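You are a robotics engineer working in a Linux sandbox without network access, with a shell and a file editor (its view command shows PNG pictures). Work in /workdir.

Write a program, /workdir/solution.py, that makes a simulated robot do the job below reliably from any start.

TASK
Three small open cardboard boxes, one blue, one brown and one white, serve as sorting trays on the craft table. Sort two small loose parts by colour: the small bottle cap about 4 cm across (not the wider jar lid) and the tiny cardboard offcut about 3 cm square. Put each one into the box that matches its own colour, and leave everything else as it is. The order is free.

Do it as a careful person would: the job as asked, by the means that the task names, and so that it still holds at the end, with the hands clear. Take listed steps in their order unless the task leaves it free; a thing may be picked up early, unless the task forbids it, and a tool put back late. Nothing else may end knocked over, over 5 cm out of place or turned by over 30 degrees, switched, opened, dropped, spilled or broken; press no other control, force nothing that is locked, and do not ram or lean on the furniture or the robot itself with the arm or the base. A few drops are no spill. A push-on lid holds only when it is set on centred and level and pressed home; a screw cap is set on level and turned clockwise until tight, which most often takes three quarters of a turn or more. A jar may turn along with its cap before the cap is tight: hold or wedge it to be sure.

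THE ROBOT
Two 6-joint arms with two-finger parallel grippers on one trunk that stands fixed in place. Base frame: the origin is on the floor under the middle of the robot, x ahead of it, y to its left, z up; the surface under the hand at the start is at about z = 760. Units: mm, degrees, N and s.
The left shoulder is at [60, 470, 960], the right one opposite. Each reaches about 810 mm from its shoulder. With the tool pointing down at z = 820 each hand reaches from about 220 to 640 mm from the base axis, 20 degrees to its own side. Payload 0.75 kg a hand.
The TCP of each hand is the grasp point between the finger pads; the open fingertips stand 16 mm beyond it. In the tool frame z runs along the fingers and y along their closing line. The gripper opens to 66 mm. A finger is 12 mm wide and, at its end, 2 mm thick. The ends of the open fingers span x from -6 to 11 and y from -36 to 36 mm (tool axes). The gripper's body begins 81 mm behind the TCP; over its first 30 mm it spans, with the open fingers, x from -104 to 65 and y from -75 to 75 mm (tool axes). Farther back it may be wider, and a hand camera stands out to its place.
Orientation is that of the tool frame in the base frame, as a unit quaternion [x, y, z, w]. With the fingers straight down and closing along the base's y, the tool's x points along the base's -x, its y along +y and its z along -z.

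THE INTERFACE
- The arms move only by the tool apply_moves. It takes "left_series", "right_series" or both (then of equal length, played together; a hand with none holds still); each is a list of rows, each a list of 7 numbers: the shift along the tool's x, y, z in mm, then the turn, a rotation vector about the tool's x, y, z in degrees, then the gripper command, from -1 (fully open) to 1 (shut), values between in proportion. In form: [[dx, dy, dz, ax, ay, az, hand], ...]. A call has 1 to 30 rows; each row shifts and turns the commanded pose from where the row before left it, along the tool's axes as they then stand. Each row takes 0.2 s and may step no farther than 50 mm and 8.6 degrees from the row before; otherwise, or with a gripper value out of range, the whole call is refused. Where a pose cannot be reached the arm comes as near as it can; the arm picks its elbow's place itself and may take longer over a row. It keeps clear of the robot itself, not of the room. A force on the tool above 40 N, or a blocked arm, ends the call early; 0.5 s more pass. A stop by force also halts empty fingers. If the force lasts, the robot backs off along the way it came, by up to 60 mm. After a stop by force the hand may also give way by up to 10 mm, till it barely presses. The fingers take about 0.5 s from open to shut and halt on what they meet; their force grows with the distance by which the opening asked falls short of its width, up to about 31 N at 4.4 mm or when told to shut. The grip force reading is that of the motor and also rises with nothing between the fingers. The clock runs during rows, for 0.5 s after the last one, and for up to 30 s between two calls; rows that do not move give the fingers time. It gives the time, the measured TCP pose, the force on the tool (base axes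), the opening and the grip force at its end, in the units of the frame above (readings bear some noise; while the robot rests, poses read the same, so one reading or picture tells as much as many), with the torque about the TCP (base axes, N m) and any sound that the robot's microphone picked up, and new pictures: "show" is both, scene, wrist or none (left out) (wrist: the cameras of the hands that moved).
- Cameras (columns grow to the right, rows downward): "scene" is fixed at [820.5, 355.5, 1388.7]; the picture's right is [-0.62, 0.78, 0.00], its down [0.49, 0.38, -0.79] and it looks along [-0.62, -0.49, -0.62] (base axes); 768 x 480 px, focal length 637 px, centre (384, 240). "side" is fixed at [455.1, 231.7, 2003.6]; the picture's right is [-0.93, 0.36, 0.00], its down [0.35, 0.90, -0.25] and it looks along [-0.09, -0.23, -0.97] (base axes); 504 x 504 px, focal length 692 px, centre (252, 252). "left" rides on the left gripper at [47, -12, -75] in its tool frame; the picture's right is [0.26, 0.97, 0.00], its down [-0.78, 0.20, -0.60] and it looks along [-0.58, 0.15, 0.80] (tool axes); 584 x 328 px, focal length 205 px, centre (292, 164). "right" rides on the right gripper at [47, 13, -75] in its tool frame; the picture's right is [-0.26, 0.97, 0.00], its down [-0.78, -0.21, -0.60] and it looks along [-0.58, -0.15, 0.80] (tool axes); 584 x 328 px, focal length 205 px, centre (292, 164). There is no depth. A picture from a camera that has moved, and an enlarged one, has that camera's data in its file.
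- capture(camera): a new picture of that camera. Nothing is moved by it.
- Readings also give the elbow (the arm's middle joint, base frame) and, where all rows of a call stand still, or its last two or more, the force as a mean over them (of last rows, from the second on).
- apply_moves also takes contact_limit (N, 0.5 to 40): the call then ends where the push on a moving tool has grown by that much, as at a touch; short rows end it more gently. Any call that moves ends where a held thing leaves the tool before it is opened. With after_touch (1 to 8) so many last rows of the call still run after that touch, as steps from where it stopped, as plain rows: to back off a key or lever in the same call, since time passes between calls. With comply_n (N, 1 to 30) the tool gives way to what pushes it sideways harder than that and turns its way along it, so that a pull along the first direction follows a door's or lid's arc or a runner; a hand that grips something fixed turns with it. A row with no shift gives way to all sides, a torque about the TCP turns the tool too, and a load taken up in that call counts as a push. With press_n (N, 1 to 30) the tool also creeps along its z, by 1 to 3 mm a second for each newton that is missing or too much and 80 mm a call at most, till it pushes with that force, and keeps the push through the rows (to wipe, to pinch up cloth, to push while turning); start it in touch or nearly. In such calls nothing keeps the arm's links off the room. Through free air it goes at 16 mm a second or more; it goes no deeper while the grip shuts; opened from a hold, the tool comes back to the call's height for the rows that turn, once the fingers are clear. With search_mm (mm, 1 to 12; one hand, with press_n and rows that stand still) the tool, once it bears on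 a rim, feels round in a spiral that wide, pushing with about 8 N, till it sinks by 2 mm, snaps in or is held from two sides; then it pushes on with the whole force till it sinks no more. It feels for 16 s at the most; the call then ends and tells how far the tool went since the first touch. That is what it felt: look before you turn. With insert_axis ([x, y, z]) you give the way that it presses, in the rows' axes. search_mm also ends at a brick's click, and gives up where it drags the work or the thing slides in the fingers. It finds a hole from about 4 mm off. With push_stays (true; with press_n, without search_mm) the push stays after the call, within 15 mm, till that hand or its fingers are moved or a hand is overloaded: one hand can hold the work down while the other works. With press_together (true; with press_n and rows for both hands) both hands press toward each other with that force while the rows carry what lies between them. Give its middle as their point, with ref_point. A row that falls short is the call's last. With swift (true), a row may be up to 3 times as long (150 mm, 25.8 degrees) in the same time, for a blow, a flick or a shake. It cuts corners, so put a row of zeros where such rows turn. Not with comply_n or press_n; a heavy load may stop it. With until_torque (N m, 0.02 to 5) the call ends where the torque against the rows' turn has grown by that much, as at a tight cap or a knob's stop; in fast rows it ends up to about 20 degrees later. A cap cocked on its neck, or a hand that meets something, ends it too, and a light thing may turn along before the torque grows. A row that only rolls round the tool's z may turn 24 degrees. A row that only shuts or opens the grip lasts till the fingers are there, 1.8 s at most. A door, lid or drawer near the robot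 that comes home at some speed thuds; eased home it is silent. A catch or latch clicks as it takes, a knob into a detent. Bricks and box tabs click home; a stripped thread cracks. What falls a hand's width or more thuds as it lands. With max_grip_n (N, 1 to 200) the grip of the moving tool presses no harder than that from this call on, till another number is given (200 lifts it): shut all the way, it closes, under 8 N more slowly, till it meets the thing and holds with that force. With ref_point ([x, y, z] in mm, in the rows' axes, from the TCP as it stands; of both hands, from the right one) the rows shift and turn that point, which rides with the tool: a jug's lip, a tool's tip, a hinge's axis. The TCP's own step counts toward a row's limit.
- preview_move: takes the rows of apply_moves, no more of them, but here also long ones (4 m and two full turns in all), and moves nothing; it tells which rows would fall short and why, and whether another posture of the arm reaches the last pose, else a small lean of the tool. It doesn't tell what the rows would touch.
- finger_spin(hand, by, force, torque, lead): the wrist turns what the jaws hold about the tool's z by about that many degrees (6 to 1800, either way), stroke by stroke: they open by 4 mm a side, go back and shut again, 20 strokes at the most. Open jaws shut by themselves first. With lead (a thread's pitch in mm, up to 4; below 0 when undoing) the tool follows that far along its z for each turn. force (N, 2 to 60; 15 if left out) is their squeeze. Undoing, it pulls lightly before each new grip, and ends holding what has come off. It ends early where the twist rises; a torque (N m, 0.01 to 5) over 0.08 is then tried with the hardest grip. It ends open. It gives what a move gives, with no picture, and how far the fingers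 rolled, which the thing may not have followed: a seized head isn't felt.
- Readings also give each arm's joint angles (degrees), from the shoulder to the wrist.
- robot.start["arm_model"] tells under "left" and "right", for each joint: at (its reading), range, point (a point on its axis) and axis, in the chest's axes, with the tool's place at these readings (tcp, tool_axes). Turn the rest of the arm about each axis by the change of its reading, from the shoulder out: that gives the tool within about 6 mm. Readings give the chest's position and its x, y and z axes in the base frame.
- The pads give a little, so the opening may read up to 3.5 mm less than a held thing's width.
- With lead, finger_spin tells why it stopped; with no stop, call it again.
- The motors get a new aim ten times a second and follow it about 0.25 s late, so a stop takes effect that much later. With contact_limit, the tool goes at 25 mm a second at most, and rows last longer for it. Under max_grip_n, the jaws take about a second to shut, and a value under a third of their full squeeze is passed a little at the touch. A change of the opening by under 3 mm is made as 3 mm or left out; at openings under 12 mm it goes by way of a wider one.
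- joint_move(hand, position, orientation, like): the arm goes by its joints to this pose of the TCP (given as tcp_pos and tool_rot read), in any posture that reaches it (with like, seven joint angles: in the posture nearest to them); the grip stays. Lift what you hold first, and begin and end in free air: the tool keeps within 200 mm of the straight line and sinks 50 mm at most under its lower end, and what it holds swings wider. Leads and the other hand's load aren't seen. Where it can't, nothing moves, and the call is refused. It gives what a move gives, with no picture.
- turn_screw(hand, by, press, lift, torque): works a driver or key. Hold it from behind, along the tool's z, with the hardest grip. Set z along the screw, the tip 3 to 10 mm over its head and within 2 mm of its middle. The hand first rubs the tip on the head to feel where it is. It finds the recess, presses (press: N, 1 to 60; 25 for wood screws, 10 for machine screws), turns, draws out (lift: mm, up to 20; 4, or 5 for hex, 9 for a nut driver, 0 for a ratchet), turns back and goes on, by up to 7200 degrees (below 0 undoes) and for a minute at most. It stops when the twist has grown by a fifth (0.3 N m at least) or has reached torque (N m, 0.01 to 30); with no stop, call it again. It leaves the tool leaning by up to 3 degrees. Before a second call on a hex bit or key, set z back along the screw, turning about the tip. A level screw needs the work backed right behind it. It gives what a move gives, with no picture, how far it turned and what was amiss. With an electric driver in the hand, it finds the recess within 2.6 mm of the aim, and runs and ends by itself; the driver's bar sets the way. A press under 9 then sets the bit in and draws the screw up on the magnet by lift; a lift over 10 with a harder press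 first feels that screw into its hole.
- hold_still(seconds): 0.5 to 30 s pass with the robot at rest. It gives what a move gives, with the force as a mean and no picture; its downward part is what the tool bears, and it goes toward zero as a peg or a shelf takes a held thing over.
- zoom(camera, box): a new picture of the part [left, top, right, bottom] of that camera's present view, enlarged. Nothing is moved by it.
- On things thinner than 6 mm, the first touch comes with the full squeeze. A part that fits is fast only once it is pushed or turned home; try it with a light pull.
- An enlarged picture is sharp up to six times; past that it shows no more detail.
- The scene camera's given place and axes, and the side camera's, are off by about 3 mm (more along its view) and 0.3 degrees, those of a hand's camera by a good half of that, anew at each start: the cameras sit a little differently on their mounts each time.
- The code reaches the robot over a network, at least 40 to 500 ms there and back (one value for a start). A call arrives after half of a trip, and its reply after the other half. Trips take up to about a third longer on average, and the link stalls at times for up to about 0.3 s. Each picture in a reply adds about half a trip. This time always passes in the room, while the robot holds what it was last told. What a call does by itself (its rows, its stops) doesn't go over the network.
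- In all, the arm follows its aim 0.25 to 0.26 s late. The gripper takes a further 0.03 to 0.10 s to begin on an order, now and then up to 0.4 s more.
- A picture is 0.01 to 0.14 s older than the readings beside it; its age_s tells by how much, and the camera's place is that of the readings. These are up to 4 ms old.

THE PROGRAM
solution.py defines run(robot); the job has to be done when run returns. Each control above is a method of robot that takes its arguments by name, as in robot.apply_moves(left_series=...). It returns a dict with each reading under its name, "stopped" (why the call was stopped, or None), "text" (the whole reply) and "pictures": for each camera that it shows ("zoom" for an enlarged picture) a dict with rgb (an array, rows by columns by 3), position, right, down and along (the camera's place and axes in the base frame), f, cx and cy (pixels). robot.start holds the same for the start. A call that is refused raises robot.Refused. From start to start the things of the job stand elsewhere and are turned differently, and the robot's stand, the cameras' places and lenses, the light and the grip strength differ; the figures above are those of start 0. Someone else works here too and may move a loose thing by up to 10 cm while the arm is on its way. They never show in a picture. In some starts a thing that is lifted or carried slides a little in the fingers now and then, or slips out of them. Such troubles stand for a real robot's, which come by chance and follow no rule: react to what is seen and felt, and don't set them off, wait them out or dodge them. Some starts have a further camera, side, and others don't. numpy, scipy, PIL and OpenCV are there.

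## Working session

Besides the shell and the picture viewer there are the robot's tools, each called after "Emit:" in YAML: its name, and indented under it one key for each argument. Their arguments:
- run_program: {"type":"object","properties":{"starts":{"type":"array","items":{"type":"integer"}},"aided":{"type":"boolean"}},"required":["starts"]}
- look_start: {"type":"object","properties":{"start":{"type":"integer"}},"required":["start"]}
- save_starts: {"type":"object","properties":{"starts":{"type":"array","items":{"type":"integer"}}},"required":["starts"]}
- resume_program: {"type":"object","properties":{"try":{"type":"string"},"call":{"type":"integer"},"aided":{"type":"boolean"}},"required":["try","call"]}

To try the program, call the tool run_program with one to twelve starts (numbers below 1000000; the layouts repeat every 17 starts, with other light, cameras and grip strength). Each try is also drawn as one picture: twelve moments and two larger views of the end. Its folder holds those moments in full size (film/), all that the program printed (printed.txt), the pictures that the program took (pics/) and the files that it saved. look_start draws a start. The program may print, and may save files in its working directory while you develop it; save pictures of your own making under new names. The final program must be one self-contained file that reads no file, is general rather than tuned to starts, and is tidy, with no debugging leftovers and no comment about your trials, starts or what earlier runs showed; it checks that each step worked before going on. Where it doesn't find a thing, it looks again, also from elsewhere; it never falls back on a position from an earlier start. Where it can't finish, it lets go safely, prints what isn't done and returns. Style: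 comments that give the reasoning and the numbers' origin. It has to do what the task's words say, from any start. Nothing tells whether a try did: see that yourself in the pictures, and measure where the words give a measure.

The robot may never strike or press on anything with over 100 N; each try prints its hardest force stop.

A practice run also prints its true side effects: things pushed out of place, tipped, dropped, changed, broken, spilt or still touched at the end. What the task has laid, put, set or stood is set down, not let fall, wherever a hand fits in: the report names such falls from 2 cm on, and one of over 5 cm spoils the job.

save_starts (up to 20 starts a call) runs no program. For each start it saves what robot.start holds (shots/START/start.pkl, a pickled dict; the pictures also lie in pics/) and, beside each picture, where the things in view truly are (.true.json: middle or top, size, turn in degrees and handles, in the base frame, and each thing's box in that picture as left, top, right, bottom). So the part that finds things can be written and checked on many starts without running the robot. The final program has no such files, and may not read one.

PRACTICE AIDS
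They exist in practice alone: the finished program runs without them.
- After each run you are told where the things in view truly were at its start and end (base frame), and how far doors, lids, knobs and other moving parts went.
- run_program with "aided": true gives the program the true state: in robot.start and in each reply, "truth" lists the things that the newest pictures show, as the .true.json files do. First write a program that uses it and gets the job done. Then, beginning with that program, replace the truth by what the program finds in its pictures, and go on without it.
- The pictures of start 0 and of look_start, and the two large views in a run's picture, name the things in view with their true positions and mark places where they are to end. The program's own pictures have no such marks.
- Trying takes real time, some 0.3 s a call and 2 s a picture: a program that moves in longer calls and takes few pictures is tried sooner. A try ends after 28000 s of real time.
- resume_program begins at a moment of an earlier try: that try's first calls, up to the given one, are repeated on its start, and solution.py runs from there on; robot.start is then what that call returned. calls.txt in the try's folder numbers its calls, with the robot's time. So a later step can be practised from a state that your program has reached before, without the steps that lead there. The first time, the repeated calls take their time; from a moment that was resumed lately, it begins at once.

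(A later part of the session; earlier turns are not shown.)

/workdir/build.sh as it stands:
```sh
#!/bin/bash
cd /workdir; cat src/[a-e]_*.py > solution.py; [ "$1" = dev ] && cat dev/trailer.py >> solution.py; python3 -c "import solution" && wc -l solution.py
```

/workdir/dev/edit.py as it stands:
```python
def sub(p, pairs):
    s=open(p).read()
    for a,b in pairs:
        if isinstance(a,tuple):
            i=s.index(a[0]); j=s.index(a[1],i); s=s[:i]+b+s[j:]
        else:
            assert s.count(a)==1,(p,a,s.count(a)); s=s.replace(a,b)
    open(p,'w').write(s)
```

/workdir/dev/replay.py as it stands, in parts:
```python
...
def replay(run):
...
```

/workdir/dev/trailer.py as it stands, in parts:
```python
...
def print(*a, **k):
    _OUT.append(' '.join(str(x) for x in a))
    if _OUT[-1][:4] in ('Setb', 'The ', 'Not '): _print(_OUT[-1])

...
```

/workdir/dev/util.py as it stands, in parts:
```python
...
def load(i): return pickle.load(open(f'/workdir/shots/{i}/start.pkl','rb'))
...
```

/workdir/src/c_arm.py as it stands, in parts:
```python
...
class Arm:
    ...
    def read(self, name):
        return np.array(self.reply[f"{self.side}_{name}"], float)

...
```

View /workdir/runs/015_start102/film.png

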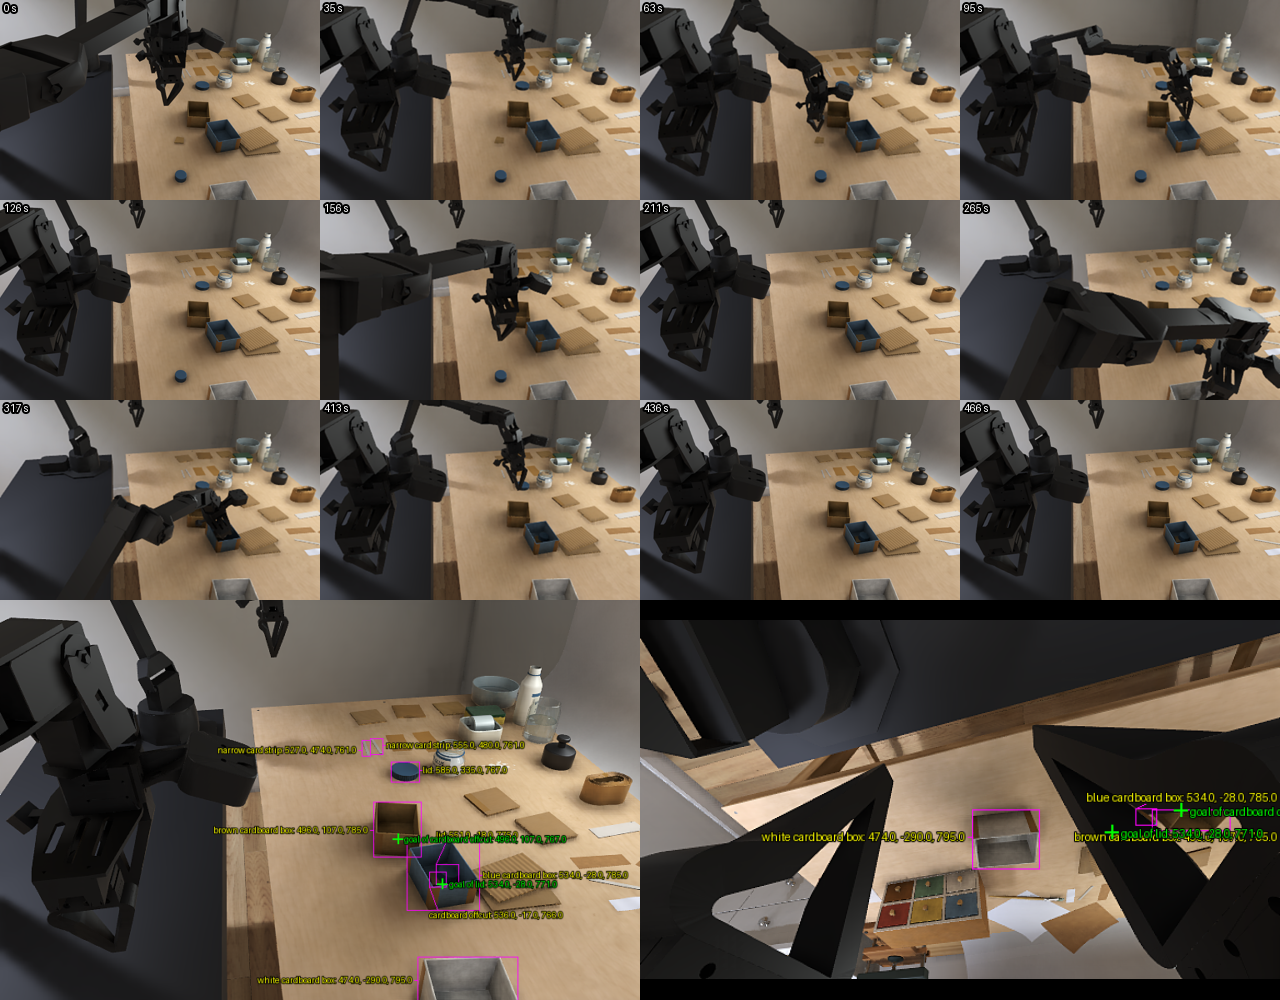

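```bash
cd /workdir && grep -h -A0 "search_floor" runs/01[1-3]_*/dev.txt | awk '{print $3, $(NF-1)}' | grep -v "s0.00" | sort | uniq -c | awk '{printf "%s:%s x%s  ", $2,$3,$1}'; echo; ./build.sh dev; cat dev/faults.py >> solution.py; echo "FAULTS = {'cap': 'half', 'offcut': 'half'}" >> solution.py; python3 -c "import solution"
```

```text
--: x102  cap/bl:s0.16 x2  cap/bl:s0.45 x1  cap/bl:s0.60 x1  cap/bl:s0.69 x1  cap/bl:s0.75 x1  cap/bl:s0.76 x1  cap/bl:s0.83 x1  cap/bl:s0.84 x1  cap/bl:s0.85 x1  cap/bl:s0.86 x3  cap/bl:s0.88 x1  cap/bl:s0.90 x1  cap/bl:s0.92 x1  cap/bl:s0.93 x1  cap/bl:s0.95 x2  cap/bl:s0.97 x2  cap/bl:s0.99 x1  cap/bl:s1.00 x9  off/br:s0.07 x1  off/br:s0.52 x1  off/br:s0.95 x1  off/br:s0.97 x2  off/br:s0.98 x1  off/br:s0.99 x1  off/br:s1.00 x14  
1274 solution.py
```

Emit:
run_program:
  starts: [223,224,225,226]
  aided: true

```text
start 223: the program ran to its end; ended at 332 s after 155 calls; force stops 0; side effects: none; picture: runs/016_start223/film.png
truly, at the start (base frame, mm): lid middle [320.0, -50.0, 768.0], turned -90.0 degrees; blue cardboard box middle [481.0, -50.0, 785.0], turned -69.0 degrees; cardboard offcut middle [295.0, 64.0, 762.0], turned 133.0 degrees; brown cardboard box middle [470.0, 157.0, 785.0], turned 157.0 degrees; white cardboard box middle [420.0, -200.0, 795.0], turned -90.0 degrees; blue cardboard drawer middle [607.0, -326.0, 852.0], slid to 0.0 (shut 0.0, open 82.0); ribbed cardboard piece middle [612.0, 67.0, 766.0], turned -165.0 degrees; lid middle [535.0, 435.0, 767.0], turned -90.0 degrees; smooth cardboard piece middle [604.0, 41.0, 762.0], turned 179.0 degrees; white cardboard drawer middle [607.0, -326.0, 787.0], slid to 0.0 (shut 0.0, open 82.0); taped cardboard square middle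 [684.0, 294.0, 762.0], turned -167.0 degrees; cardboard drawer organiser middle [615.0, -415.0, 829.0], turned -90.0 degrees
truly, at the end (base frame, mm): lid middle [484.0, -49.0, 772.0], turned 154.0 degrees; blue cardboard box middle [481.0, -50.0, 785.0], turned -69.0 degrees; cardboard offcut middle [466.0, 144.0, 766.0], turned -18.0 degrees; brown cardboard box middle [473.0, 155.0, 785.0], turned 157.0 degrees; white cardboard box middle [420.0, -200.0, 795.0], turned -90.0 degrees; blue cardboard drawer middle [607.0, -326.0, 852.0], slid to 0.0 (shut 0.0, open 82.0); yellow cardboard drawer middle [607.0, -415.0, 852.0], slid to 0.0 (shut 0.0, open 82.0); lid middle [535.0, 435.0, 767.0], turned -90.0 degrees; red cardboard drawer middle [607.0, -505.0, 852.0], slid to 0.0 (shut 0.0, open 82.0); cardboard drawer organiser middle [615.0, -415.0, 829.0], turned -90.0 degrees; narrow card strip middle [477.0, 574.0, 761.0], turned -94.0 degrees; white cardboard drawer middle [607.0, -326.0, 787.0], slid to 0.0 (shut 0.0, open 82.0); green cardboard drawer middle [607.0, -415.0, 787.0], slid to 0.0 (shut 0.0, open 82.0); brown cardboard drawer middle [607.0, -505.0, 787.0], slid to 0.0 (shut 0.0, open 82.0)
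truly, parts that move: blue cardboard drawer slides from 0 (shut) to 82 (open) mm: 0 at the start, 0 to 0 on the way, 0 at the end; white cardboard drawer slides from 0 (shut) to 82 (open) mm: 0 at the start, 0 to 0 on the way, 0 at the end; red cardboard drawer slides from 0 (shut) to 82 (open) mm: 0 at the start, 0 to 0 on the way, 0 at the end; brown cardboard drawer slides from 0 (shut) to 82 (open) mm: 0 at the start, 0 to 0 on the way, 0 at the end; green cardboard drawer slides from 0 (shut) to 82 (open) mm: 0 at the start, 0 to 0 on the way, 0 at the end; yellow cardboard drawer slides from 0 (shut) to 82 (open) mm: 0 at the start, 0 to 0 on the way, 0 at the end
Setb FAULT offcut half
Setback: the offcut has slipped out
Setb FAULT cap half
Setback: the cap has slipped out
The offcut is in the brown box.
The cap is in the blue box.

start 224: the program ran to its end; ended at 442 s after 247 calls; force stops 0; side effects: none; picture: runs/016_start224/film.png
truly, at the start (base frame, mm): lid middle [320.0, -100.0, 768.0], turned -90.0 degrees; blue cardboard box middle [457.0, -98.0, 785.0], turned -67.0 degrees; cardboard offcut middle [344.0, 115.0, 762.0], turned 32.0 degrees; brown cardboard box middle [425.0, 101.0, 785.0], turned -103.0 degrees; white cardboard box middle [420.0, -250.0, 795.0], turned -90.0 degrees; ribbed cardboard piece middle [612.0, 17.0, 766.0], turned -165.0 degrees; smooth cardboard piece middle [604.0, -9.0, 762.0], turned 179.0 degrees; lid middle [535.0, 385.0, 767.0], turned -90.0 degrees; blue cardboard drawer middle [607.0, -376.0, 852.0], slid to 0.0 (shut 0.0, open 82.0); taped cardboard square middle [684.0, 244.0, 762.0], turned -167.0 degrees; glue jar middle [640.0, 385.0, 794.0], turned -90.0 degrees
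truly, at the end (base frame, mm): lid middle [505.0, -113.0, 772.0], turned 178.0 degrees; blue cardboard box middle [506.0, -110.0, 785.0], turned -67.0 degrees; cardboard offcut middle [433.0, 98.0, 766.0], turned -2.0 degrees; brown cardboard box middle [429.0, 101.0, 785.0], turned -101.0 degrees; white cardboard box middle [420.0, -250.0, 795.0], turned -90.0 degrees; blue cardboard drawer middle [607.0, -376.0, 852.0], slid to 0.0 (shut 0.0, open 82.0); lid middle [535.0, 385.0, 767.0], turned -90.0 degrees; yellow cardboard drawer middle [607.0, -465.0, 852.0], slid to 0.0 (shut 0.0, open 82.0); cardboard drawer organiser middle [615.0, -465.0, 829.0], turned -90.0 degrees; white cardboard drawer middle [607.0, -376.0, 787.0], slid to 0.0 (shut 0.0, open 82.0); red cardboard drawer middle [607.0, -555.0, 852.0], slid to 0.0 (shut 0.0, open 82.0); green cardboard drawer middle [607.0, -465.0, 787.0], slid to 0.0 (shut 0.0, open 82.0)
truly, parts that move: blue cardboard drawer slides from 0 (shut) to 82 (open) mm: 0 at the start, 0 to 0 on the way, 0 at the end; yellow cardboard drawer slides from 0 (shut) to 82 (open) mm: 0 at the start, 0 to 0 on the way, 0 at the end; white cardboard drawer slides from 0 (shut) to 82 (open) mm: 0 at the start, 0 to 0 on the way, 0 at the end; red cardboard drawer slides from 0 (shut) to 82 (open) mm: 0 at the start, 0 to 0 on the way, 0 at the end; green cardboard drawer slides from 0 (shut) to 82 (open) mm: 0 at the start, 0 to 0 on the way, 0 at the end
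Setb FAULT offcut half
Setback: the offcut has slipped out
Setback: the left hand does not get to [338.  88. 785.]
Setback: stopped in row 3 (left hand): the held thing left the tool; the commanded pose is now the measured one
Setb FAULT cap half
Setback: the cap has slipped out
Setback: the blue box has been moved
The offcut is in the brown box.
The cap is in the blue box.

start 225: the program ran to its end; ended at 316 s after 161 calls; force stops 0; side effects: none; picture: runs/016_start225/film.png
truly, at the start (base frame, mm): lid middle [370.0, -150.0, 768.0], turned -90.0 degrees; blue cardboard box middle [478.0, -104.0, 785.0], turned -61.0 degrees; cardboard offcut middle [286.0, 120.0, 762.0], turned -58.0 degrees; brown cardboard box middle [458.0, 73.0, 785.0], turned 111.0 degrees; white cardboard box middle [470.0, -300.0, 795.0], turned -90.0 degrees; smooth cardboard piece middle [654.0, -59.0, 762.0], turned 179.0 degrees; ribbed cardboard piece middle [662.0, -33.0, 766.0], turned -165.0 degrees
truly, at the end (base frame, mm): lid middle [487.0, -108.0, 772.0], turned 168.0 degrees; blue cardboard box middle [478.0, -104.0, 785.0], turned -61.0 degrees; cardboard offcut middle [456.0, 71.0, 766.0], turned -70.0 degrees; brown cardboard box middle [458.0, 76.0, 785.0], turned 111.0 degrees; white cardboard box middle [470.0, -300.0, 795.0], turned -90.0 degrees; narrow card strip middle [527.0, 474.0, 761.0], turned -94.0 degrees; blue cardboard drawer middle [657.0, -426.0, 852.0], slid to 0.0 (shut 0.0, open 82.0); lid middle [585.0, 335.0, 767.0], turned -90.0 degrees; narrow card strip middle [555.0, 480.0, 761.0], turned -87.0 degrees; yellow cardboard drawer middle [657.0, -515.0, 852.0], slid to 0.0 (shut 0.0, open 82.0)
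truly, parts that move: blue cardboard drawer slides from 0 (shut) to 82 (open) mm: 0 at the start, 0 to 0 on the way, 0 at the end; yellow cardboard drawer slides from 0 (shut) to 82 (open) mm: 0 at the start, 0 to 0 on the way, 0 at the end; white cardboard drawer slides from 0 (shut) to 82 (open) mm: 0 at the start, 0 to 0 on the way, 0 at the end
Setb FAULT offcut half
Setback: the offcut has slipped out
Setb FAULT cap half
Setback: the cap has slipped out
The offcut is in the brown box.
The cap is in the blue box.

start 226: the program ran to its end; ended at 376 s after 221 calls; force stops 0; side effects: none; picture: runs/016_start226/film.png
truly, at the start (base frame, mm): lid middle [320.0, 0.0, 768.0], turned -90.0 degrees; blue cardboard box middle [417.0, -9.0, 785.0], turned 48.0 degrees; cardboard offcut middle [249.0, 109.0, 762.0], turned 45.0 degrees; brown cardboard box middle [417.0, 159.0, 785.0], turned 94.0 degrees; white cardboard box middle [420.0, -150.0, 795.0], turned -90.0 degrees; blue cardboard drawer middle [607.0, -276.0, 852.0], slid to 0.0 (shut 0.0, open 82.0); ribbed cardboard piece middle [612.0, 117.0, 766.0], turned -165.0 degrees; smooth cardboard piece middle [604.0, 91.0, 762.0], turned 179.0 degrees
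truly, at the end (base frame, mm): lid middle [417.0, -7.0, 772.0], turned -6.0 degrees; blue cardboard box middle [417.0, -11.0, 785.0], turned 48.0 degrees; cardboard offcut middle [417.0, 157.0, 766.0], turned 4.0 degrees; brown cardboard box middle [417.0, 160.0, 785.0], turned 94.0 degrees; yellow cardboard drawer middle [607.0, -365.0, 852.0], slid to 0.0 (shut 0.0, open 82.0); white cardboard box middle [420.0, -150.0, 795.0], turned -90.0 degrees; red cardboard drawer middle [607.0, -455.0, 852.0], slid to 0.0 (shut 0.0, open 82.0); blue cardboard drawer middle [607.0, -276.0, 852.0], slid to 0.0 (shut 0.0, open 82.0); lid middle [535.0, 485.0, 767.0], turned -90.0 degrees; cardboard drawer organiser middle [615.0, -365.0, 829.0], turned -90.0 degrees; green cardboard drawer middle [607.0, -365.0, 787.0], slid to 0.0 (shut 0.0, open 82.0); eraser middle [495.0, -585.0, 766.0], turned -80.0 degrees; brown cardboard drawer middle [607.0, -455.0, 787.0], slid to 0.0 (shut 0.0, open 82.0); white cardboard drawer middle [607.0, -276.0, 787.0], slid to 0.0 (shut 0.0, open 82.0)
truly, parts that move: blue cardboard drawer slides from 0 (shut) to 82 (open) mm: 0 at the start, 0 to 0 on the way, 0 at the end; yellow cardboard drawer slides from 0 (shut) to 82 (open) mm: 0 at the start, 0 to 0 on the way, 0 at the end; red cardboard drawer slides from 0 (shut) to 82 (open) mm: 0 at the start, 0 to 0 on the way, 0 at the end; green cardboard drawer slides from 0 (shut) to 82 (open) mm: 0 at the start, 0 to 0 on the way, 0 at the end; brown cardboard drawer slides from 0 (shut) to 82 (open) mm: 0 at the start, 0 to 0 on the way, 0 at the end; white cardboard drawer slides from 0 (shut) to 82 (open) mm: 0 at the start, 0 to 0 on the way, 0 at the end
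Setb FAULT offcut half
Setback: the offcut has slipped out
Setback: the fingers met something beside the offcut
Setb FAULT cap half
Setback: the cap has slipped out
Setback: the blue box is not under the hand
The offcut is in the brown box.
The cap is in the blue box.
```

```bash
cd /workdir && awk '/slipped out/{f=1} /FAULT cap/{f=0} f' runs/016_start224/dev.txt | cut -c1-200 | grep -v "search_floor.*s0.00\|plan_release\|WATCH" | sed 's/ lead \[[^]]*\]//' | awk '/mv#/{n++; if(n>44&&0) next} {print}' | sed -n '8,78p'
```

```text
LOOK#45 [ 3.3  0.3 -1.5] [ 6.5 -2.7  2.4] sd[1.6 1.3 1.4] ['box/br [425.6  97.9] 77.6 s1.00'] 0.8s
search_table view off/br [347.5  94. ] 36.0 s0.76 0.1s
plan_grasp left plan [347.5  94.  762.8][-144.   28.    0.] o52 c7.2 0.1s
plan_grasp right plan [347.5  94.  762.8][216.  28.   0.] o52 c7.9 0.0s
plan_grasp left plan [347.5  94.  762.8][-144.   28.    0.] o52 c7.2 0.1s
  mv#46 l [303.5  62.1 865. ][-144.   28.    0.] err [ 3.9  0.8 -2.6][ 0.1  0.4 -0.5] F [  7.4 -21.3  -2.5] w66.0
LOOK#47 [ 2.6  0.3 -1.6] [15.7 -6.6  4.7] sd[0.9 0.9 0.9] ['box/br [411.3  98.8] 77.4 s0.63', 'box/bl [ 457.1 -101.2] 113.5 s0.74'] 0.8s
search_table view off/br [351.5  90. ] 30.0 s0.74 0.1s
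plan_grasp left plan [346.3  87.  763.2][-150.   32.    0.] o36 c17.4 0.2s
  mv#48 l [291.2  55.2 865. ][-150.   32.    0.] err [-0.5  0.7 -0.3][-0.1  0.5  0.3] F [  6.  -20.   -3.2] w66.0
LOOK#49 [ 2.5  0.6 -2.2] [24.9 -2.7  5.7] sd[0.8 1.  0.8] ['box/br [408.2  98.1] 77.3 s0.61'] 0.7s
search_table view off/br [358.8  95.2] 30.0 s0.53 0.1s
plan_grasp left plan [353.6  92.2 763.2][-162.   32.    0.] o42 c43.5 0.2s
  mv#50 l [293.1  72.6 865. ][-162.   32.    0.] err [-0.3  0.5  0.2][-0.5  0.5  0.1] F [  4.8 -19.5  -3.9] w66.0
LOOK#51 [ 2.3 -0.4 -3.2] [20.5 -3.9  8.4] sd[0.8 0.7 0.7] ['box/br [406.9  99.5] 77.4 s0.64', 'box/bl [ 459.4 -101.6] 113.6 s0.59'] 0.7s
search_table view off/br [356.   93.8] 30.0 s0.53 0.1s
plan_grasp left plan [350.8  90.8 763.2][-162.   32.    0.] o42 c39.3 0.2s
OPEN 42.5 42.9
  mv#53 l [314.1  78.8 825. ][-162.   32.    0.] err [ 0.4  2.5 -3.8][-0.6  0.3 -0.6] F [-6.3 14.7  3.6] w42.9
  mv#54 l [314.1  78.8 825. ][-162.   32.    0.] err [ 0.   1.8 -2.8][-0.5  0.1 -0.6] F [ 0.4 -1.8 -7.4] w42.9
  mv#55 l [314.1  78.8 825. ][-162.   32.    0.] err [ 0.9 -1.6  0.6][ 0.3 -0.   0.2] F [-1.   5.5 -7.7] w42.9
  mv#56 l [314.1  78.8 825. ][-162.   32.    0.] err [ 1.  -3.   0.8][ 0.5 -0.1  0.8] F [  4.6 -17.1  -4.8] w42.9
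LOOK#58 [ 2.5 -0.5 -3.3] [17.  -4.1  7.8] sd[0.8 0.7 0.7] ['box/bl [ 460.1 -101.5] 113.6 s0.82'] 0.6s
search_table view off/br [356.  95.] 33.0 s0.55 0.1s
  mv#59 l [337.8  87.8 785. ][-162.   32.    0.] err [-12.3  -5.1  15.5][-0.6  0.4 -0.2] F [ 0.4 -3.7  5.5] w42.9
  mv#60 l [337.8  87.8 785. ][-162.   32.    0.] err [-12.3  -4.8  15.2][-0.7  0.4 -0.4] F [ 0.1 -3.6  5.1] w42.9
  mv#61 l [337.8  87.8 785. ][-162.   32.    0.] err [-12.5  -4.6  14.8][-0.7  0.4 -0.4] F [ 0.2 -2.9  4.4] w42.9
  mv#62 l [337.8  87.8 785. ][-162.   32.    0.] err [-12.6  -4.4  14.6][-0.8  0.4 -0.4] F [ 0.6 -1.8  4.1] w42.9
Setback: the left hand does not get to [338.  88. 785.]
  mv#63 l [285.8  70.6 865. ][-162.8   32.4   -0.4] err [ 2.6 -0.   0.3][ 0.2 -0.  -0.2] F [-0.5  3.9 -8.9] w42.9
OPEN 66.0 66.0
  mv#65 l [ 300.  370. 1050.][0. 0. 0.] err [ 0.7 -2.   3.7][-0.  -1.  -1.2] F [ 6.1 -4.3 -0.8] w66.0
search_table view off/br [346.8  95.2] 36.0 s0.74 0.9s
search_table view cap/bl [ 320. -105.] 0.0 s0.70 0.1s
SURVEY ['box/bl [ 460.1 -101.5] 113.6 s0.82', 'box/br [424.8  98.4] 77.4 s0.72', 'box/wh [ 422.2 -255.7] 91.5 s0.78', 'off/br [346.8  95.2] 36.0 s0.74', 'cap/bl [ 320. -105.] 0.0 s0.70'] 7.6s
  mv#67 l [331.8  95.2 940. ][ 0.  0. -0.] err [-0.6  4.1 -4.6][0.3 0.2 0.8] F [-10.   15.8  -4.5] w66.0
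  mv#68 l [331.8  95.2 940. ][ 0.  0. -0.] err [ 0.2 -0.7  1.5][ 0.2  0.1 -0. ] F [-10.5  16.   -4.6] w66.0
LOOK#69 [ 2.9  1.4 -2.1] [10.4 -0.3  4.3] sd[1.6 1.5 1.4] ['box/br [425.2  98.2] 77.4 s0.82'] 0.6s
search_table view off/br [347.5  94.5] 33.0 s0.76 0.1s
plan_grasp left plan [345.8  93.4 762.4][-147.   24.    0.] o52 c6.7 0.1s
plan_grasp right plan [345.8  93.4 762.4][213.  24.   0.] o52 c7.3 0.0s
plan_grasp left plan [345.8  93.4 762.4][-147.   24.    0.] o52 c6.7 0.1s
  mv#70 l [307.5  68.5 865. ][-147.   24.    0.] err [ 1.8 -1.8  0.8][ 0.1  0.  -0.1] F [  7.1 -20.1  -2. ] w66.0
LOOK#71 [ 1.9  0.2 -2.4] [15.5 -2.   5.8] sd[0.7 1.1 0.9] ['box/br [412.6 100.5] 77.3 s0.71', 'box/bl [ 459.9 -102. ] 113.7 s0.80'] 0.8s
search_table view off/br [352.2  93.2] 36.0 s0.75 0.1s
plan_grasp left plan [348.7  98.1 762.4][-222.   24.    0.] o52 c20.3 0.2s
  mv#72 l [314.8 128.7 865. ][-222.   24.    0.] err [ 0.4 -1.2  2.1][0.1 0.7 0.4] F [  5.9 -13.8  -3.2] w66.0
LOOK#73 [ 1.9  0.2 -2.4] [15.5 -2.   5.8] sd[0.7 1.1 0.9] [] 0.6s
search_table view off/br [357.2  93.8] 36.0 s0.68 0.3s
plan_grasp left plan [353.7  98.6 762.4][-222.   24.    0.] o42 c28.2 0.2s
OPEN 42.5 42.9
  mv#75 l [333.  117.3 825. ][-222.   24.    0.] err [-0.6  1.9 -1.6][-0.4 -0.2 -0. ] F [-7.6  9.7  4.2] w42.9
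  mv#76 l [333.  117.3 825. ][-222.   24.    0.] err [ 2.4 -0.7  0.8][0.5 0.1 0. ] F [-4.8 10.9  1.5] w42.9
  mv#77 l [333.  117.3 825. ][-222.   24.    0.] err [ 2.2 -1.7  2.5][0.8 0.5 0.5] F [  9.1 -13.1  -4.4] w42.9
  mv#78 l [333.  117.3 825. ][-222.   24.    0.] err [-2.1 -1.  -0.6][-0.2 -0.  -0.3] F [ 1.1 -2.7  5.1] w42.9
LOOK#80 [ 1.9  0.2 -2.4] [15.5 -2.   5.8] sd[0.7 1.1 0.9] [] 0.5s
search_table view off/br [359.   95.8] 30.0 s0.63 0.3s
  mv#81 l [348.  107.3 785. ][-222.   24.    0.] err [-1.7  0.4 -0.9][-0.5 -0.2 -0. ] F [-8.6 10.   4.7] w42.9
  mv#82 l [348.  107.3 785. ][-222.   24.    0.] err [ 0.3 -0.7 -0.5][-0.2  0.1 -0.1] F [-7.5 10.4  5.3] w42.9
LOOK#84 [ 1.9  0.2 -2.4] [15.5 -2.   5.8] sd[0.7 1.1 0.9] [] 0.5s
search_table view off/br [359.2  97.8] 36.0 s0.64 0.3s
  mv#85 l [350.3 106.1 778.5][-222.2   24.1   -0.1] err [ 0.9 -0.2 -0.8][0. 0. 0.] F [-7.1 10.6  5.8] w42.9
  mv#86 l [352.7 105.2 771.7][-222.2   24.1   -0.1] err [-0.7 -0.2  0.5][-0.  -0.  -0.1] F [-7.1  9.3  6.4] w42.9
  mv#87 l [353.8 104.4 768.3][-222.2   24.1   -0.2] err [-0.9  0.2 -0.1][0.1 0.  0.1] F [-7.1 10.   5.8] w42.9
  mv#88 l [354.2 103.7 765.7][-222.1   24.1   -0.1] err [ 0.5 -1.   2. ][-0.1  0.1 -0.1] F [-9.5 12.   8.5] w42.9
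  mv#89 l [355.3 102.3 765.2][-222.2   24.2   -0.1] err [ 0.1 -0.4  2.4][-0.1  0.2  0. ] F [-12.9  16.2  16.4] w42.9
LOWER True [355.6 101.7 767.7][-222.3   24.5    0.1] goal [355.7 102.6 762.4][-222.   24.    0.]
   STOP 91 stopped in row 3 (left hand): the held thing left the tool; the commanded pose is now the measured one
Setback: stopped in row 3 (left hand): the held thing left the tool; the commanded pose is now the measured one
  mv#92 l [325.5 131.4 865. ][-222.4   24.4    0. ] err [ 1.3 -1.   2.6][0.5 0.4 0.1] F [  9.5 -11.1  -6. ] w0.0
OPEN 66.0 66.0
```

```bash
cd /workdir && python3 dev/ov.py runs/016_start224 /tmp/a.png 45 47 49 71; python3 - <<'E'
import pickle,numpy as np
n=0
for nm,k,r in pickle.load(open('runs/016_start224/log.pkl','rb')):
    if nm in('view','start'): continue
    n+=1
    if n in(45,47,49,57,71): print(n,[(t['name'][:9],np.round(t['centre'][:2],1).tolist(),round(t['yaw'])) for t in r.get('truth',[]) if 'box' in t['name'] or 'offc' in t['name']])
E
```

```text
45 [('blue card', [457.0, -98.0], -67), ('cardboard', [347.0, 98.0], 36), ('brown car', [425.0, 101.0], -103), ('white car', [420.0, -250.0], -90)]
47 [('blue card', [457.0, -98.0], -67), ('cardboard', [347.0, 98.0], 36), ('brown car', [425.0, 101.0], -103), ('white car', [420.0, -250.0], -90)]
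49 [('blue card', [457.0, -98.0], -67), ('cardboard', [347.0, 98.0], 36), ('brown car', [425.0, 101.0], -103), ('white car', [420.0, -250.0], -90)]
57 [('blue card', [457.0, -98.0], -67), ('cardboard', [347.0, 98.0], 36), ('brown car', [425.0, 101.0], -103), ('white car', [420.0, -250.0], -90)]
71 [('blue card', [457.0, -98.0], -67), ('cardboard', [347.0, 98.0], 36), ('brown car', [425.0, 101.0], -103), ('white car', [420.0, -250.0], -90)]
```

View /tmp/a.png

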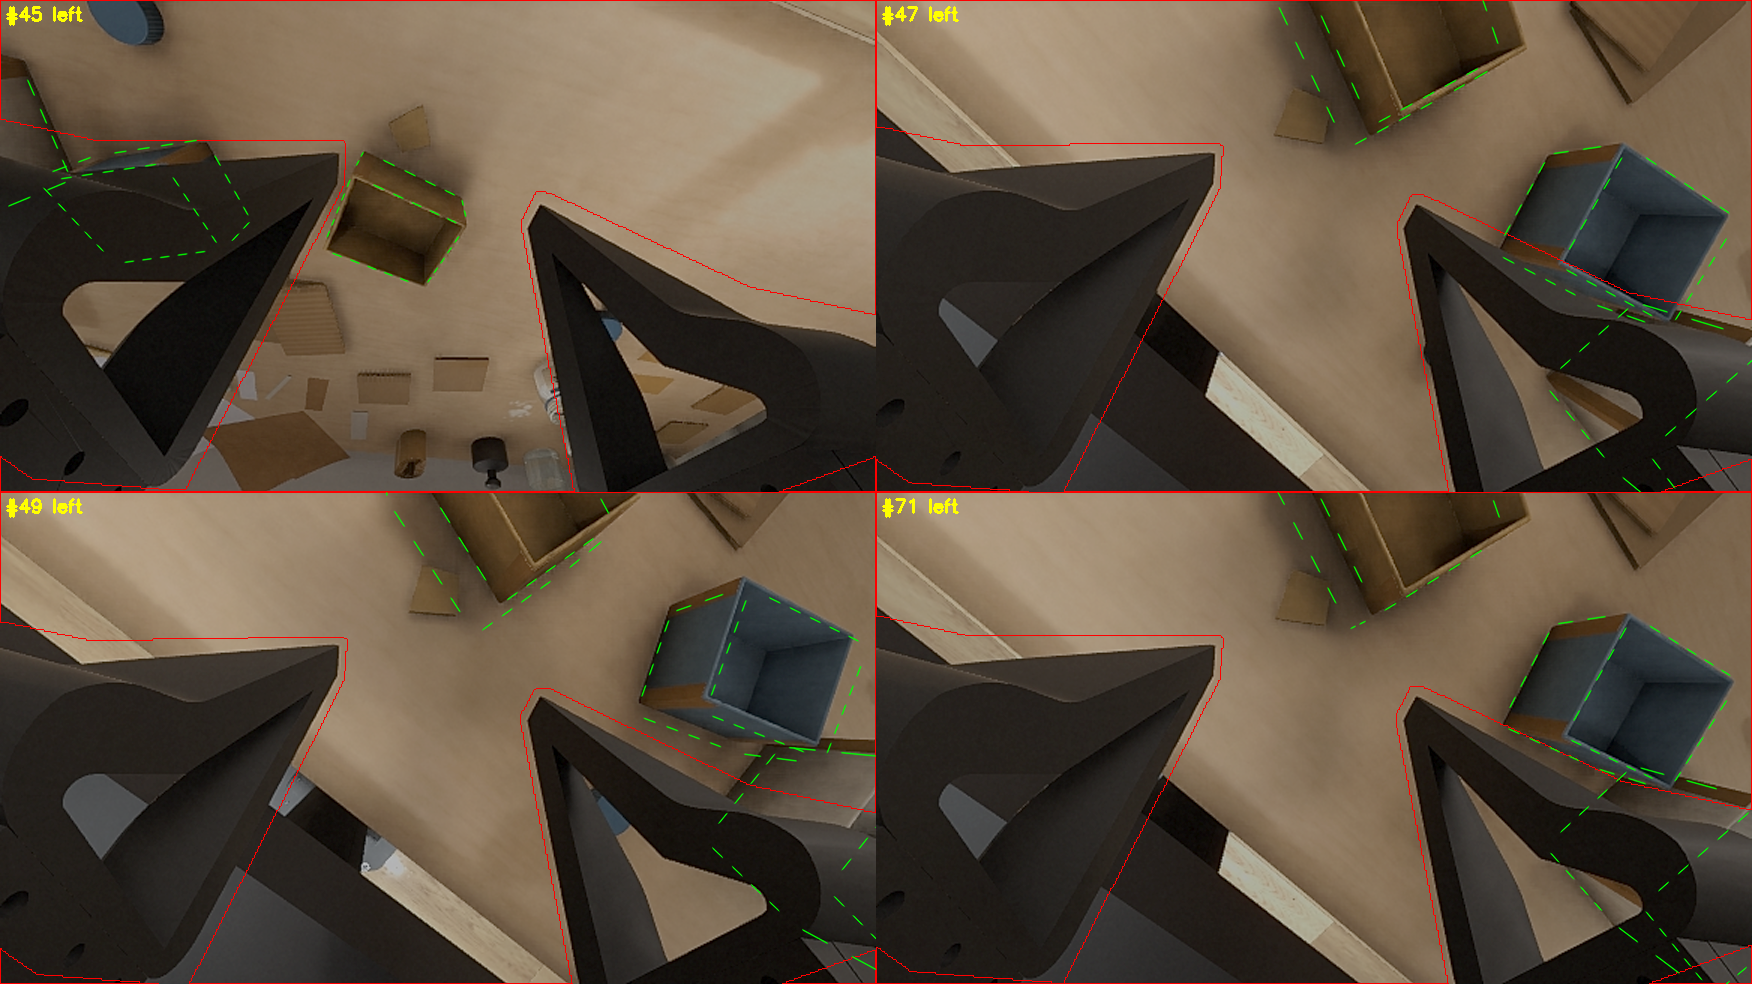

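```bash
cd /workdir && cat dev/replay.py dev/big.py; grep -v "^  mv" runs/016_start226/dev.txt | grep -B6 -A3 "not under" | cut -c1-200
```

```text
"""replay the logged pictures through the current filter: replay.py [-v] RUNS"""
import sys,pickle,glob,os,time; sys.path.insert(0,'dev')
from util import *
cv2.setNumThreads(1)
SRC=os.environ.get('SRC','src')
exec(''.join(open(f).read() for f in sorted(glob.glob(SRC+'/[a-e]_*.py'))))
np.set_printoptions(precision=1,suppress=True,linewidth=200)
class Fake:
    def capture(s,camera): return s.next
def replay(run):
    L=pickle.load(open(run+'/log.pkl','rb')); rb=Fake(); rb.start=L[0][2]; job=Job(rb)
    Arm.park=lambda s:None; job.find=lambda *a:Thing('cap','blue',(1,1,1))
    T={}; out=[]; M=dict(score=[],miss=0,false=0,late=0,rel=[],jump=[],looks=0,lost=0,t=0); i=-1; prev={}
    for j,(n,k,r) in enumerate(L):
        if n=='view': continue
        i+=1; now={}
        for t in r.get('truth') or []:
            nm=t['name']
            if nm.endswith('cardboard box'): T[nm.split()[0]]=t
            if nm=='lid' and t['size'][0]<50: now['cap']=t
            if nm=='cardboard offcut': now['offcut']=t
        if 'left_tcp_pos' in r:
            for a in job.arms: a.reply=r
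        if n!='capture': continue
        rb.next=r
        wrong={c for c,b in job.boxes.items() if c in T and np.linalg.norm(b.xy-T[c]['centre'][:2])>25}
        if k['camera']=='scene':
            if all(abs(a.read('tcp_pos')[1])>330 and a.read('tcp_pos')[0]<340 for a in job.arms):
                job.survey(); lost=[c for c in('blue','brown') if c not in job.boxes or np.linalg.norm(job.boxes[c].xy-T[c]['centre'][:2])>25]
                M['lost']+=len(lost)
                if lost: out.append(f'#{i} survey lacks {lost}')
            else:
                try:
                    job.watch_boxes()
                    if wrong: M['late']+=1; out.append(f'#{i} watch misses {wrong}')
                except Setback as e:
                    if str(e).split()[1] not in wrong: M['false']+=1; out.append(f'#{i} FALSE {e}')
            continue
        vk=L[j+1][1]; arm=job.arms[k['camera']=='right']; arm.load=vk['load']; t0=time.time()
        view,seen=job.look(arm); M['looks']+=1; M['t']+=time.time()-t0
        M['score']+=[job.boxes[c].score for c in seen]
        s=np.r_[turn_vector(arm.twist),arm.offset]
        if seen:
            if arm.side in prev: M['jump'].append(np.abs(s-prev[arm.side]))
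            prev[arm.side]=s
        line=f"#{i} {arm.side[0]} {arm.pose.tip.round()}{arm.pose.angles.round()} {s} "+' '.join(f'{c[:2]}{job.boxes[c].score:.2f}' for c in sorted(seen))
        if arm.load is not None:
            name='cap' if len(arm.load)>8 else 'offcut'; c=PART_COLOUR[name]
            if np.linalg.norm(arm.pose.tip[:2]-T[c]['centre'][:2])<70 and arm.pose.tip[2]<880:
                if c not in seen: M['miss']+=1; line+=' MISS'
                elif name in now:
                    e=(arm.pose.place(arm.load).mean(axis=0)[:2]-job.boxes[c].xy)-(np.array(now[name]['centre'][:2])-T[c]['centre'][:2])
                    M['rel'].append([*e,(job.boxes[c].yaw-T[c]['yaw']+90)%180-90,name=='cap']); line+=f' rel {e}'
        out.append(line)
    return run,out,M
if __name__=='__main__':
    from multiprocessing import Pool
    verbose='-v' in sys.argv
    R=Pool(2).map(replay,[a for a in sys.argv[1:] if a!='-v'],1)
    for run,out,M in R:
        for l in out:
            if verbose or any(w in l for w in('MISS','FALSE','misses','lacks')): print(run[5:],l)
    cat=lambda key:np.array([x for _,_,M in R for x in M[key]])
    rel=cat('rel'); d=np.linalg.norm(rel[:,:2],axis=1)
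    print({k:round(sum(M[k] for _,_,M in R)) for k in('looks','miss','false','late','lost','t')},'seen',len(cat('score')),'score',cat('score').mean().round(3),np.percentile(cat('score'),10).round(2))
    print('rel cap',np.percentile(d[rel[:,3]>0],[50,80,95,100]),'offcut',np.percentile(d[rel[:,3]==0],[50,80,95,100]),'yaw',np.percentile(abs(rel[:,2]),[50,80,95,100]),'jump x10',10*cat('jump').mean(0))
import re,numpy as np,sys
for l in open(sys.argv[1]):
    m=re.search(r' rel \[(.*)\]',l)
    if m and l[0]=='0' and np.linalg.norm(np.array(m[1].split(),float))>3.5: print(l,end='')
    elif l[0]=='0' and ']' in l and not re.search(r'(bl|br|wh)\d',l) and float(l.split('[')[1].split(']')[0].split()[2])>850: print('   NONE',l,end='')
plan_release left plan [418.   -8.5 767.5][-41.6  -8.    0. ] o40 c4.6 0.3s
WATCH 0.7s
LOOK#167 [ 4.2 -1.7 -3.2] [ 9.1  1.6 -7. ] sd[0.6 0.6 0.7] ['box/bl [421.3 -11.3] 47.9 s1.00'] 0.6s
plan_release left plan [418.3  -8.3 767.5][-42.1  -8.    0. ] o40 c3.7 0.2s
WATCH 0.7s
LOOK#171 [ 4.2 -1.7 -3.2] [ 9.1  1.6 -7. ] sd[0.6 0.6 0.7] [] 0.6s
Setback: the blue box is not under the hand
search_table view off/br [ 611.5 -421.8] 45.0 s0.17 1.0s
search_table view cap/bl [ 702.8 -375.5] 0.0 s0.18 0.1s
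SURVEY ['box/br [421.5 157.6] 93.7 s0.94', 'box/wh [ 425.2 -154.3] 90.0 s1.00', 'box/bl [422.6 -12.1] 48.9 s0.91', 'off/br [ 611.5 -421.8] 45.0 s0.17', 'cap/bl [ 702.8 -375.5] 0.0 s0.18'] 7.0s
```

```bash
cd /workdir && python3 - <<'E'
import sys; sys.path.insert(0,'dev')
from edit import sub
sub('dev/replay.py',[("if all(abs(a.read('tcp_pos')[1])>330 and a.read('tcp_pos')[0]<340 for a in job.arms):",
"if all(abs(a.read('tcp_pos')[1])>(330 if a.read('tcp_pos')[0]>200 else 250) and a.read('tcp_pos')[0]<340 for a in job.arms):"),
("M['lost']+=len(lost)","M['lost']+=len(lost)\n                if bias is None: bias=np.mean([b.xy-T[c]['centre'][:2] for c,b in job.boxes.items() if c in T],axis=0)"),
("i=-1; prev={}","i=-1; prev={}; bias=None; M['err']=[]"),
("        if arm.load is not None:\n","""        for c in seen:
            if c in T:
                e=np.linalg.norm(job.boxes[c].xy-T[c]['centre'][:2]-bias); M['err'].append(e)
                if e>8: line+=f' OFF {c} {e:.0f}'
        if arm.load is not None:
"""),
("('MISS','FALSE','misses','lacks')","('MISS','FALSE','misses','lacks','OFF')"),
("    print('rel cap'","    print('map err',np.percentile(cat('err'),[50,90,99,100]),'jump99',np.percentile(cat('jump'),99,axis=0),np.max(cat('jump'),axis=0))\n    print('rel cap'")])
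E
echo runs/011_start1 runs/011_start13 runs/011_start3 runs/012_start11 runs/012_start15 runs/012_start5 runs/012_start8 runs/013_start204 runs/013_start214 runs/013_start218 runs/013_start220 runs/015_start102 runs/015_start222 runs/016_start22{3,4,5,6} > /tmp/runs; rm -rf src_v3; cp -r src src_v3; time python3 dev/replay.py $(cat /tmp/runs) 2>&1 | cut -c1-170 | tail -40; python3 dev/ov.py runs/016_start226 /tmp/a.png 167 171
```

```text
013_start214 #65 r [453. -79. 862.][-18.  -7.  -0.] [-0.8 -0.4 -1.4 -4.8 -0.3  0.2] bl0.92 wh0.79 OFF white 8
015_start102 #17 r [ 485. -235.  940.][ 0. -0.  1.] [ 2.7  0.6 -2.3 -0.4 11.4  1.1] bl0.56 wh1.00 OFF blue 17
015_start102 #168 r [509. -17. 868.][  5. -28.   8.] [ 2.3  0.5 -2.3  5.  12.7  1.1] bl0.90 OFF blue 10
016_start224 #9 l [321.  88. 866.][-151.   17.   -1.] [ 2.7 -0.8 -2.2  8.3 -2.8  1.6] bl0.90 br0.71 OFF brown 14
016_start224 #11 l [290.  75. 866.][-153.   33.    1.] [ 2.4 -1.9 -2.   9.9 -5.3  4.8] bl0.97 br0.64 OFF brown 14
016_start224 #17 l [315.  86. 824.][-150.   32.   -0.] [ 2.3 -1.9 -2.2 16.9 -8.   5.7] br0.71 OFF brown 17
016_start224 #20 l [336.  96. 786.][-151.   32.   -0.] [ 2.3 -1.9 -2.1 17.7 -8.9  5.5] br0.57 OFF brown 18
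016_start224 #45 l [324. 103. 936.][0. 1. 1.] [ 2.7 -1.  -2.1 11.7 -2.8  1.7] br1.00 OFF brown 9
016_start224 #47 l [314.  62. 863.][-144.   29.    1.] [ 2.2 -1.3 -2.2 12.3 -2.9  3.7] bl1.00 br0.81 OFF brown 8
016_start226 #36 l [324. 139. 864.][-34.  -4.   0.] [ 4.3 -1.4 -4.  10.2  4.2 -3.4] bl1.00 br0.68 OFF brown 29
016_start226 #171 l [412.  -3. 824.][-42.  -8.  -0.] [ 4.2 -1.7 -3.2  9.3  1.5 -7. ]  MISS
{'looks': 394, 'miss': 1, 'false': 0, 'late': 0, 'lost': 0, 't': 86} seen 541 score 0.873 0.64
map err [ 1.2  3.5 12.  28.7] jump99 [1.1 0.9 0.6 6.2 6.1 3.1] [1.8 1.2 1.4 7.  7.9 4.2]
rel cap [1.4 2.2 4.  5.3] offcut [ 2.5  4.7 10.1 13.5] yaw [0.4 0.7 1.1 1.2] jump x10 [ 1.4  1.3  1.1 11.8 11.4  5.9]
real	2m39.877s
user	4m56.039s
sys	0m1.769s
```

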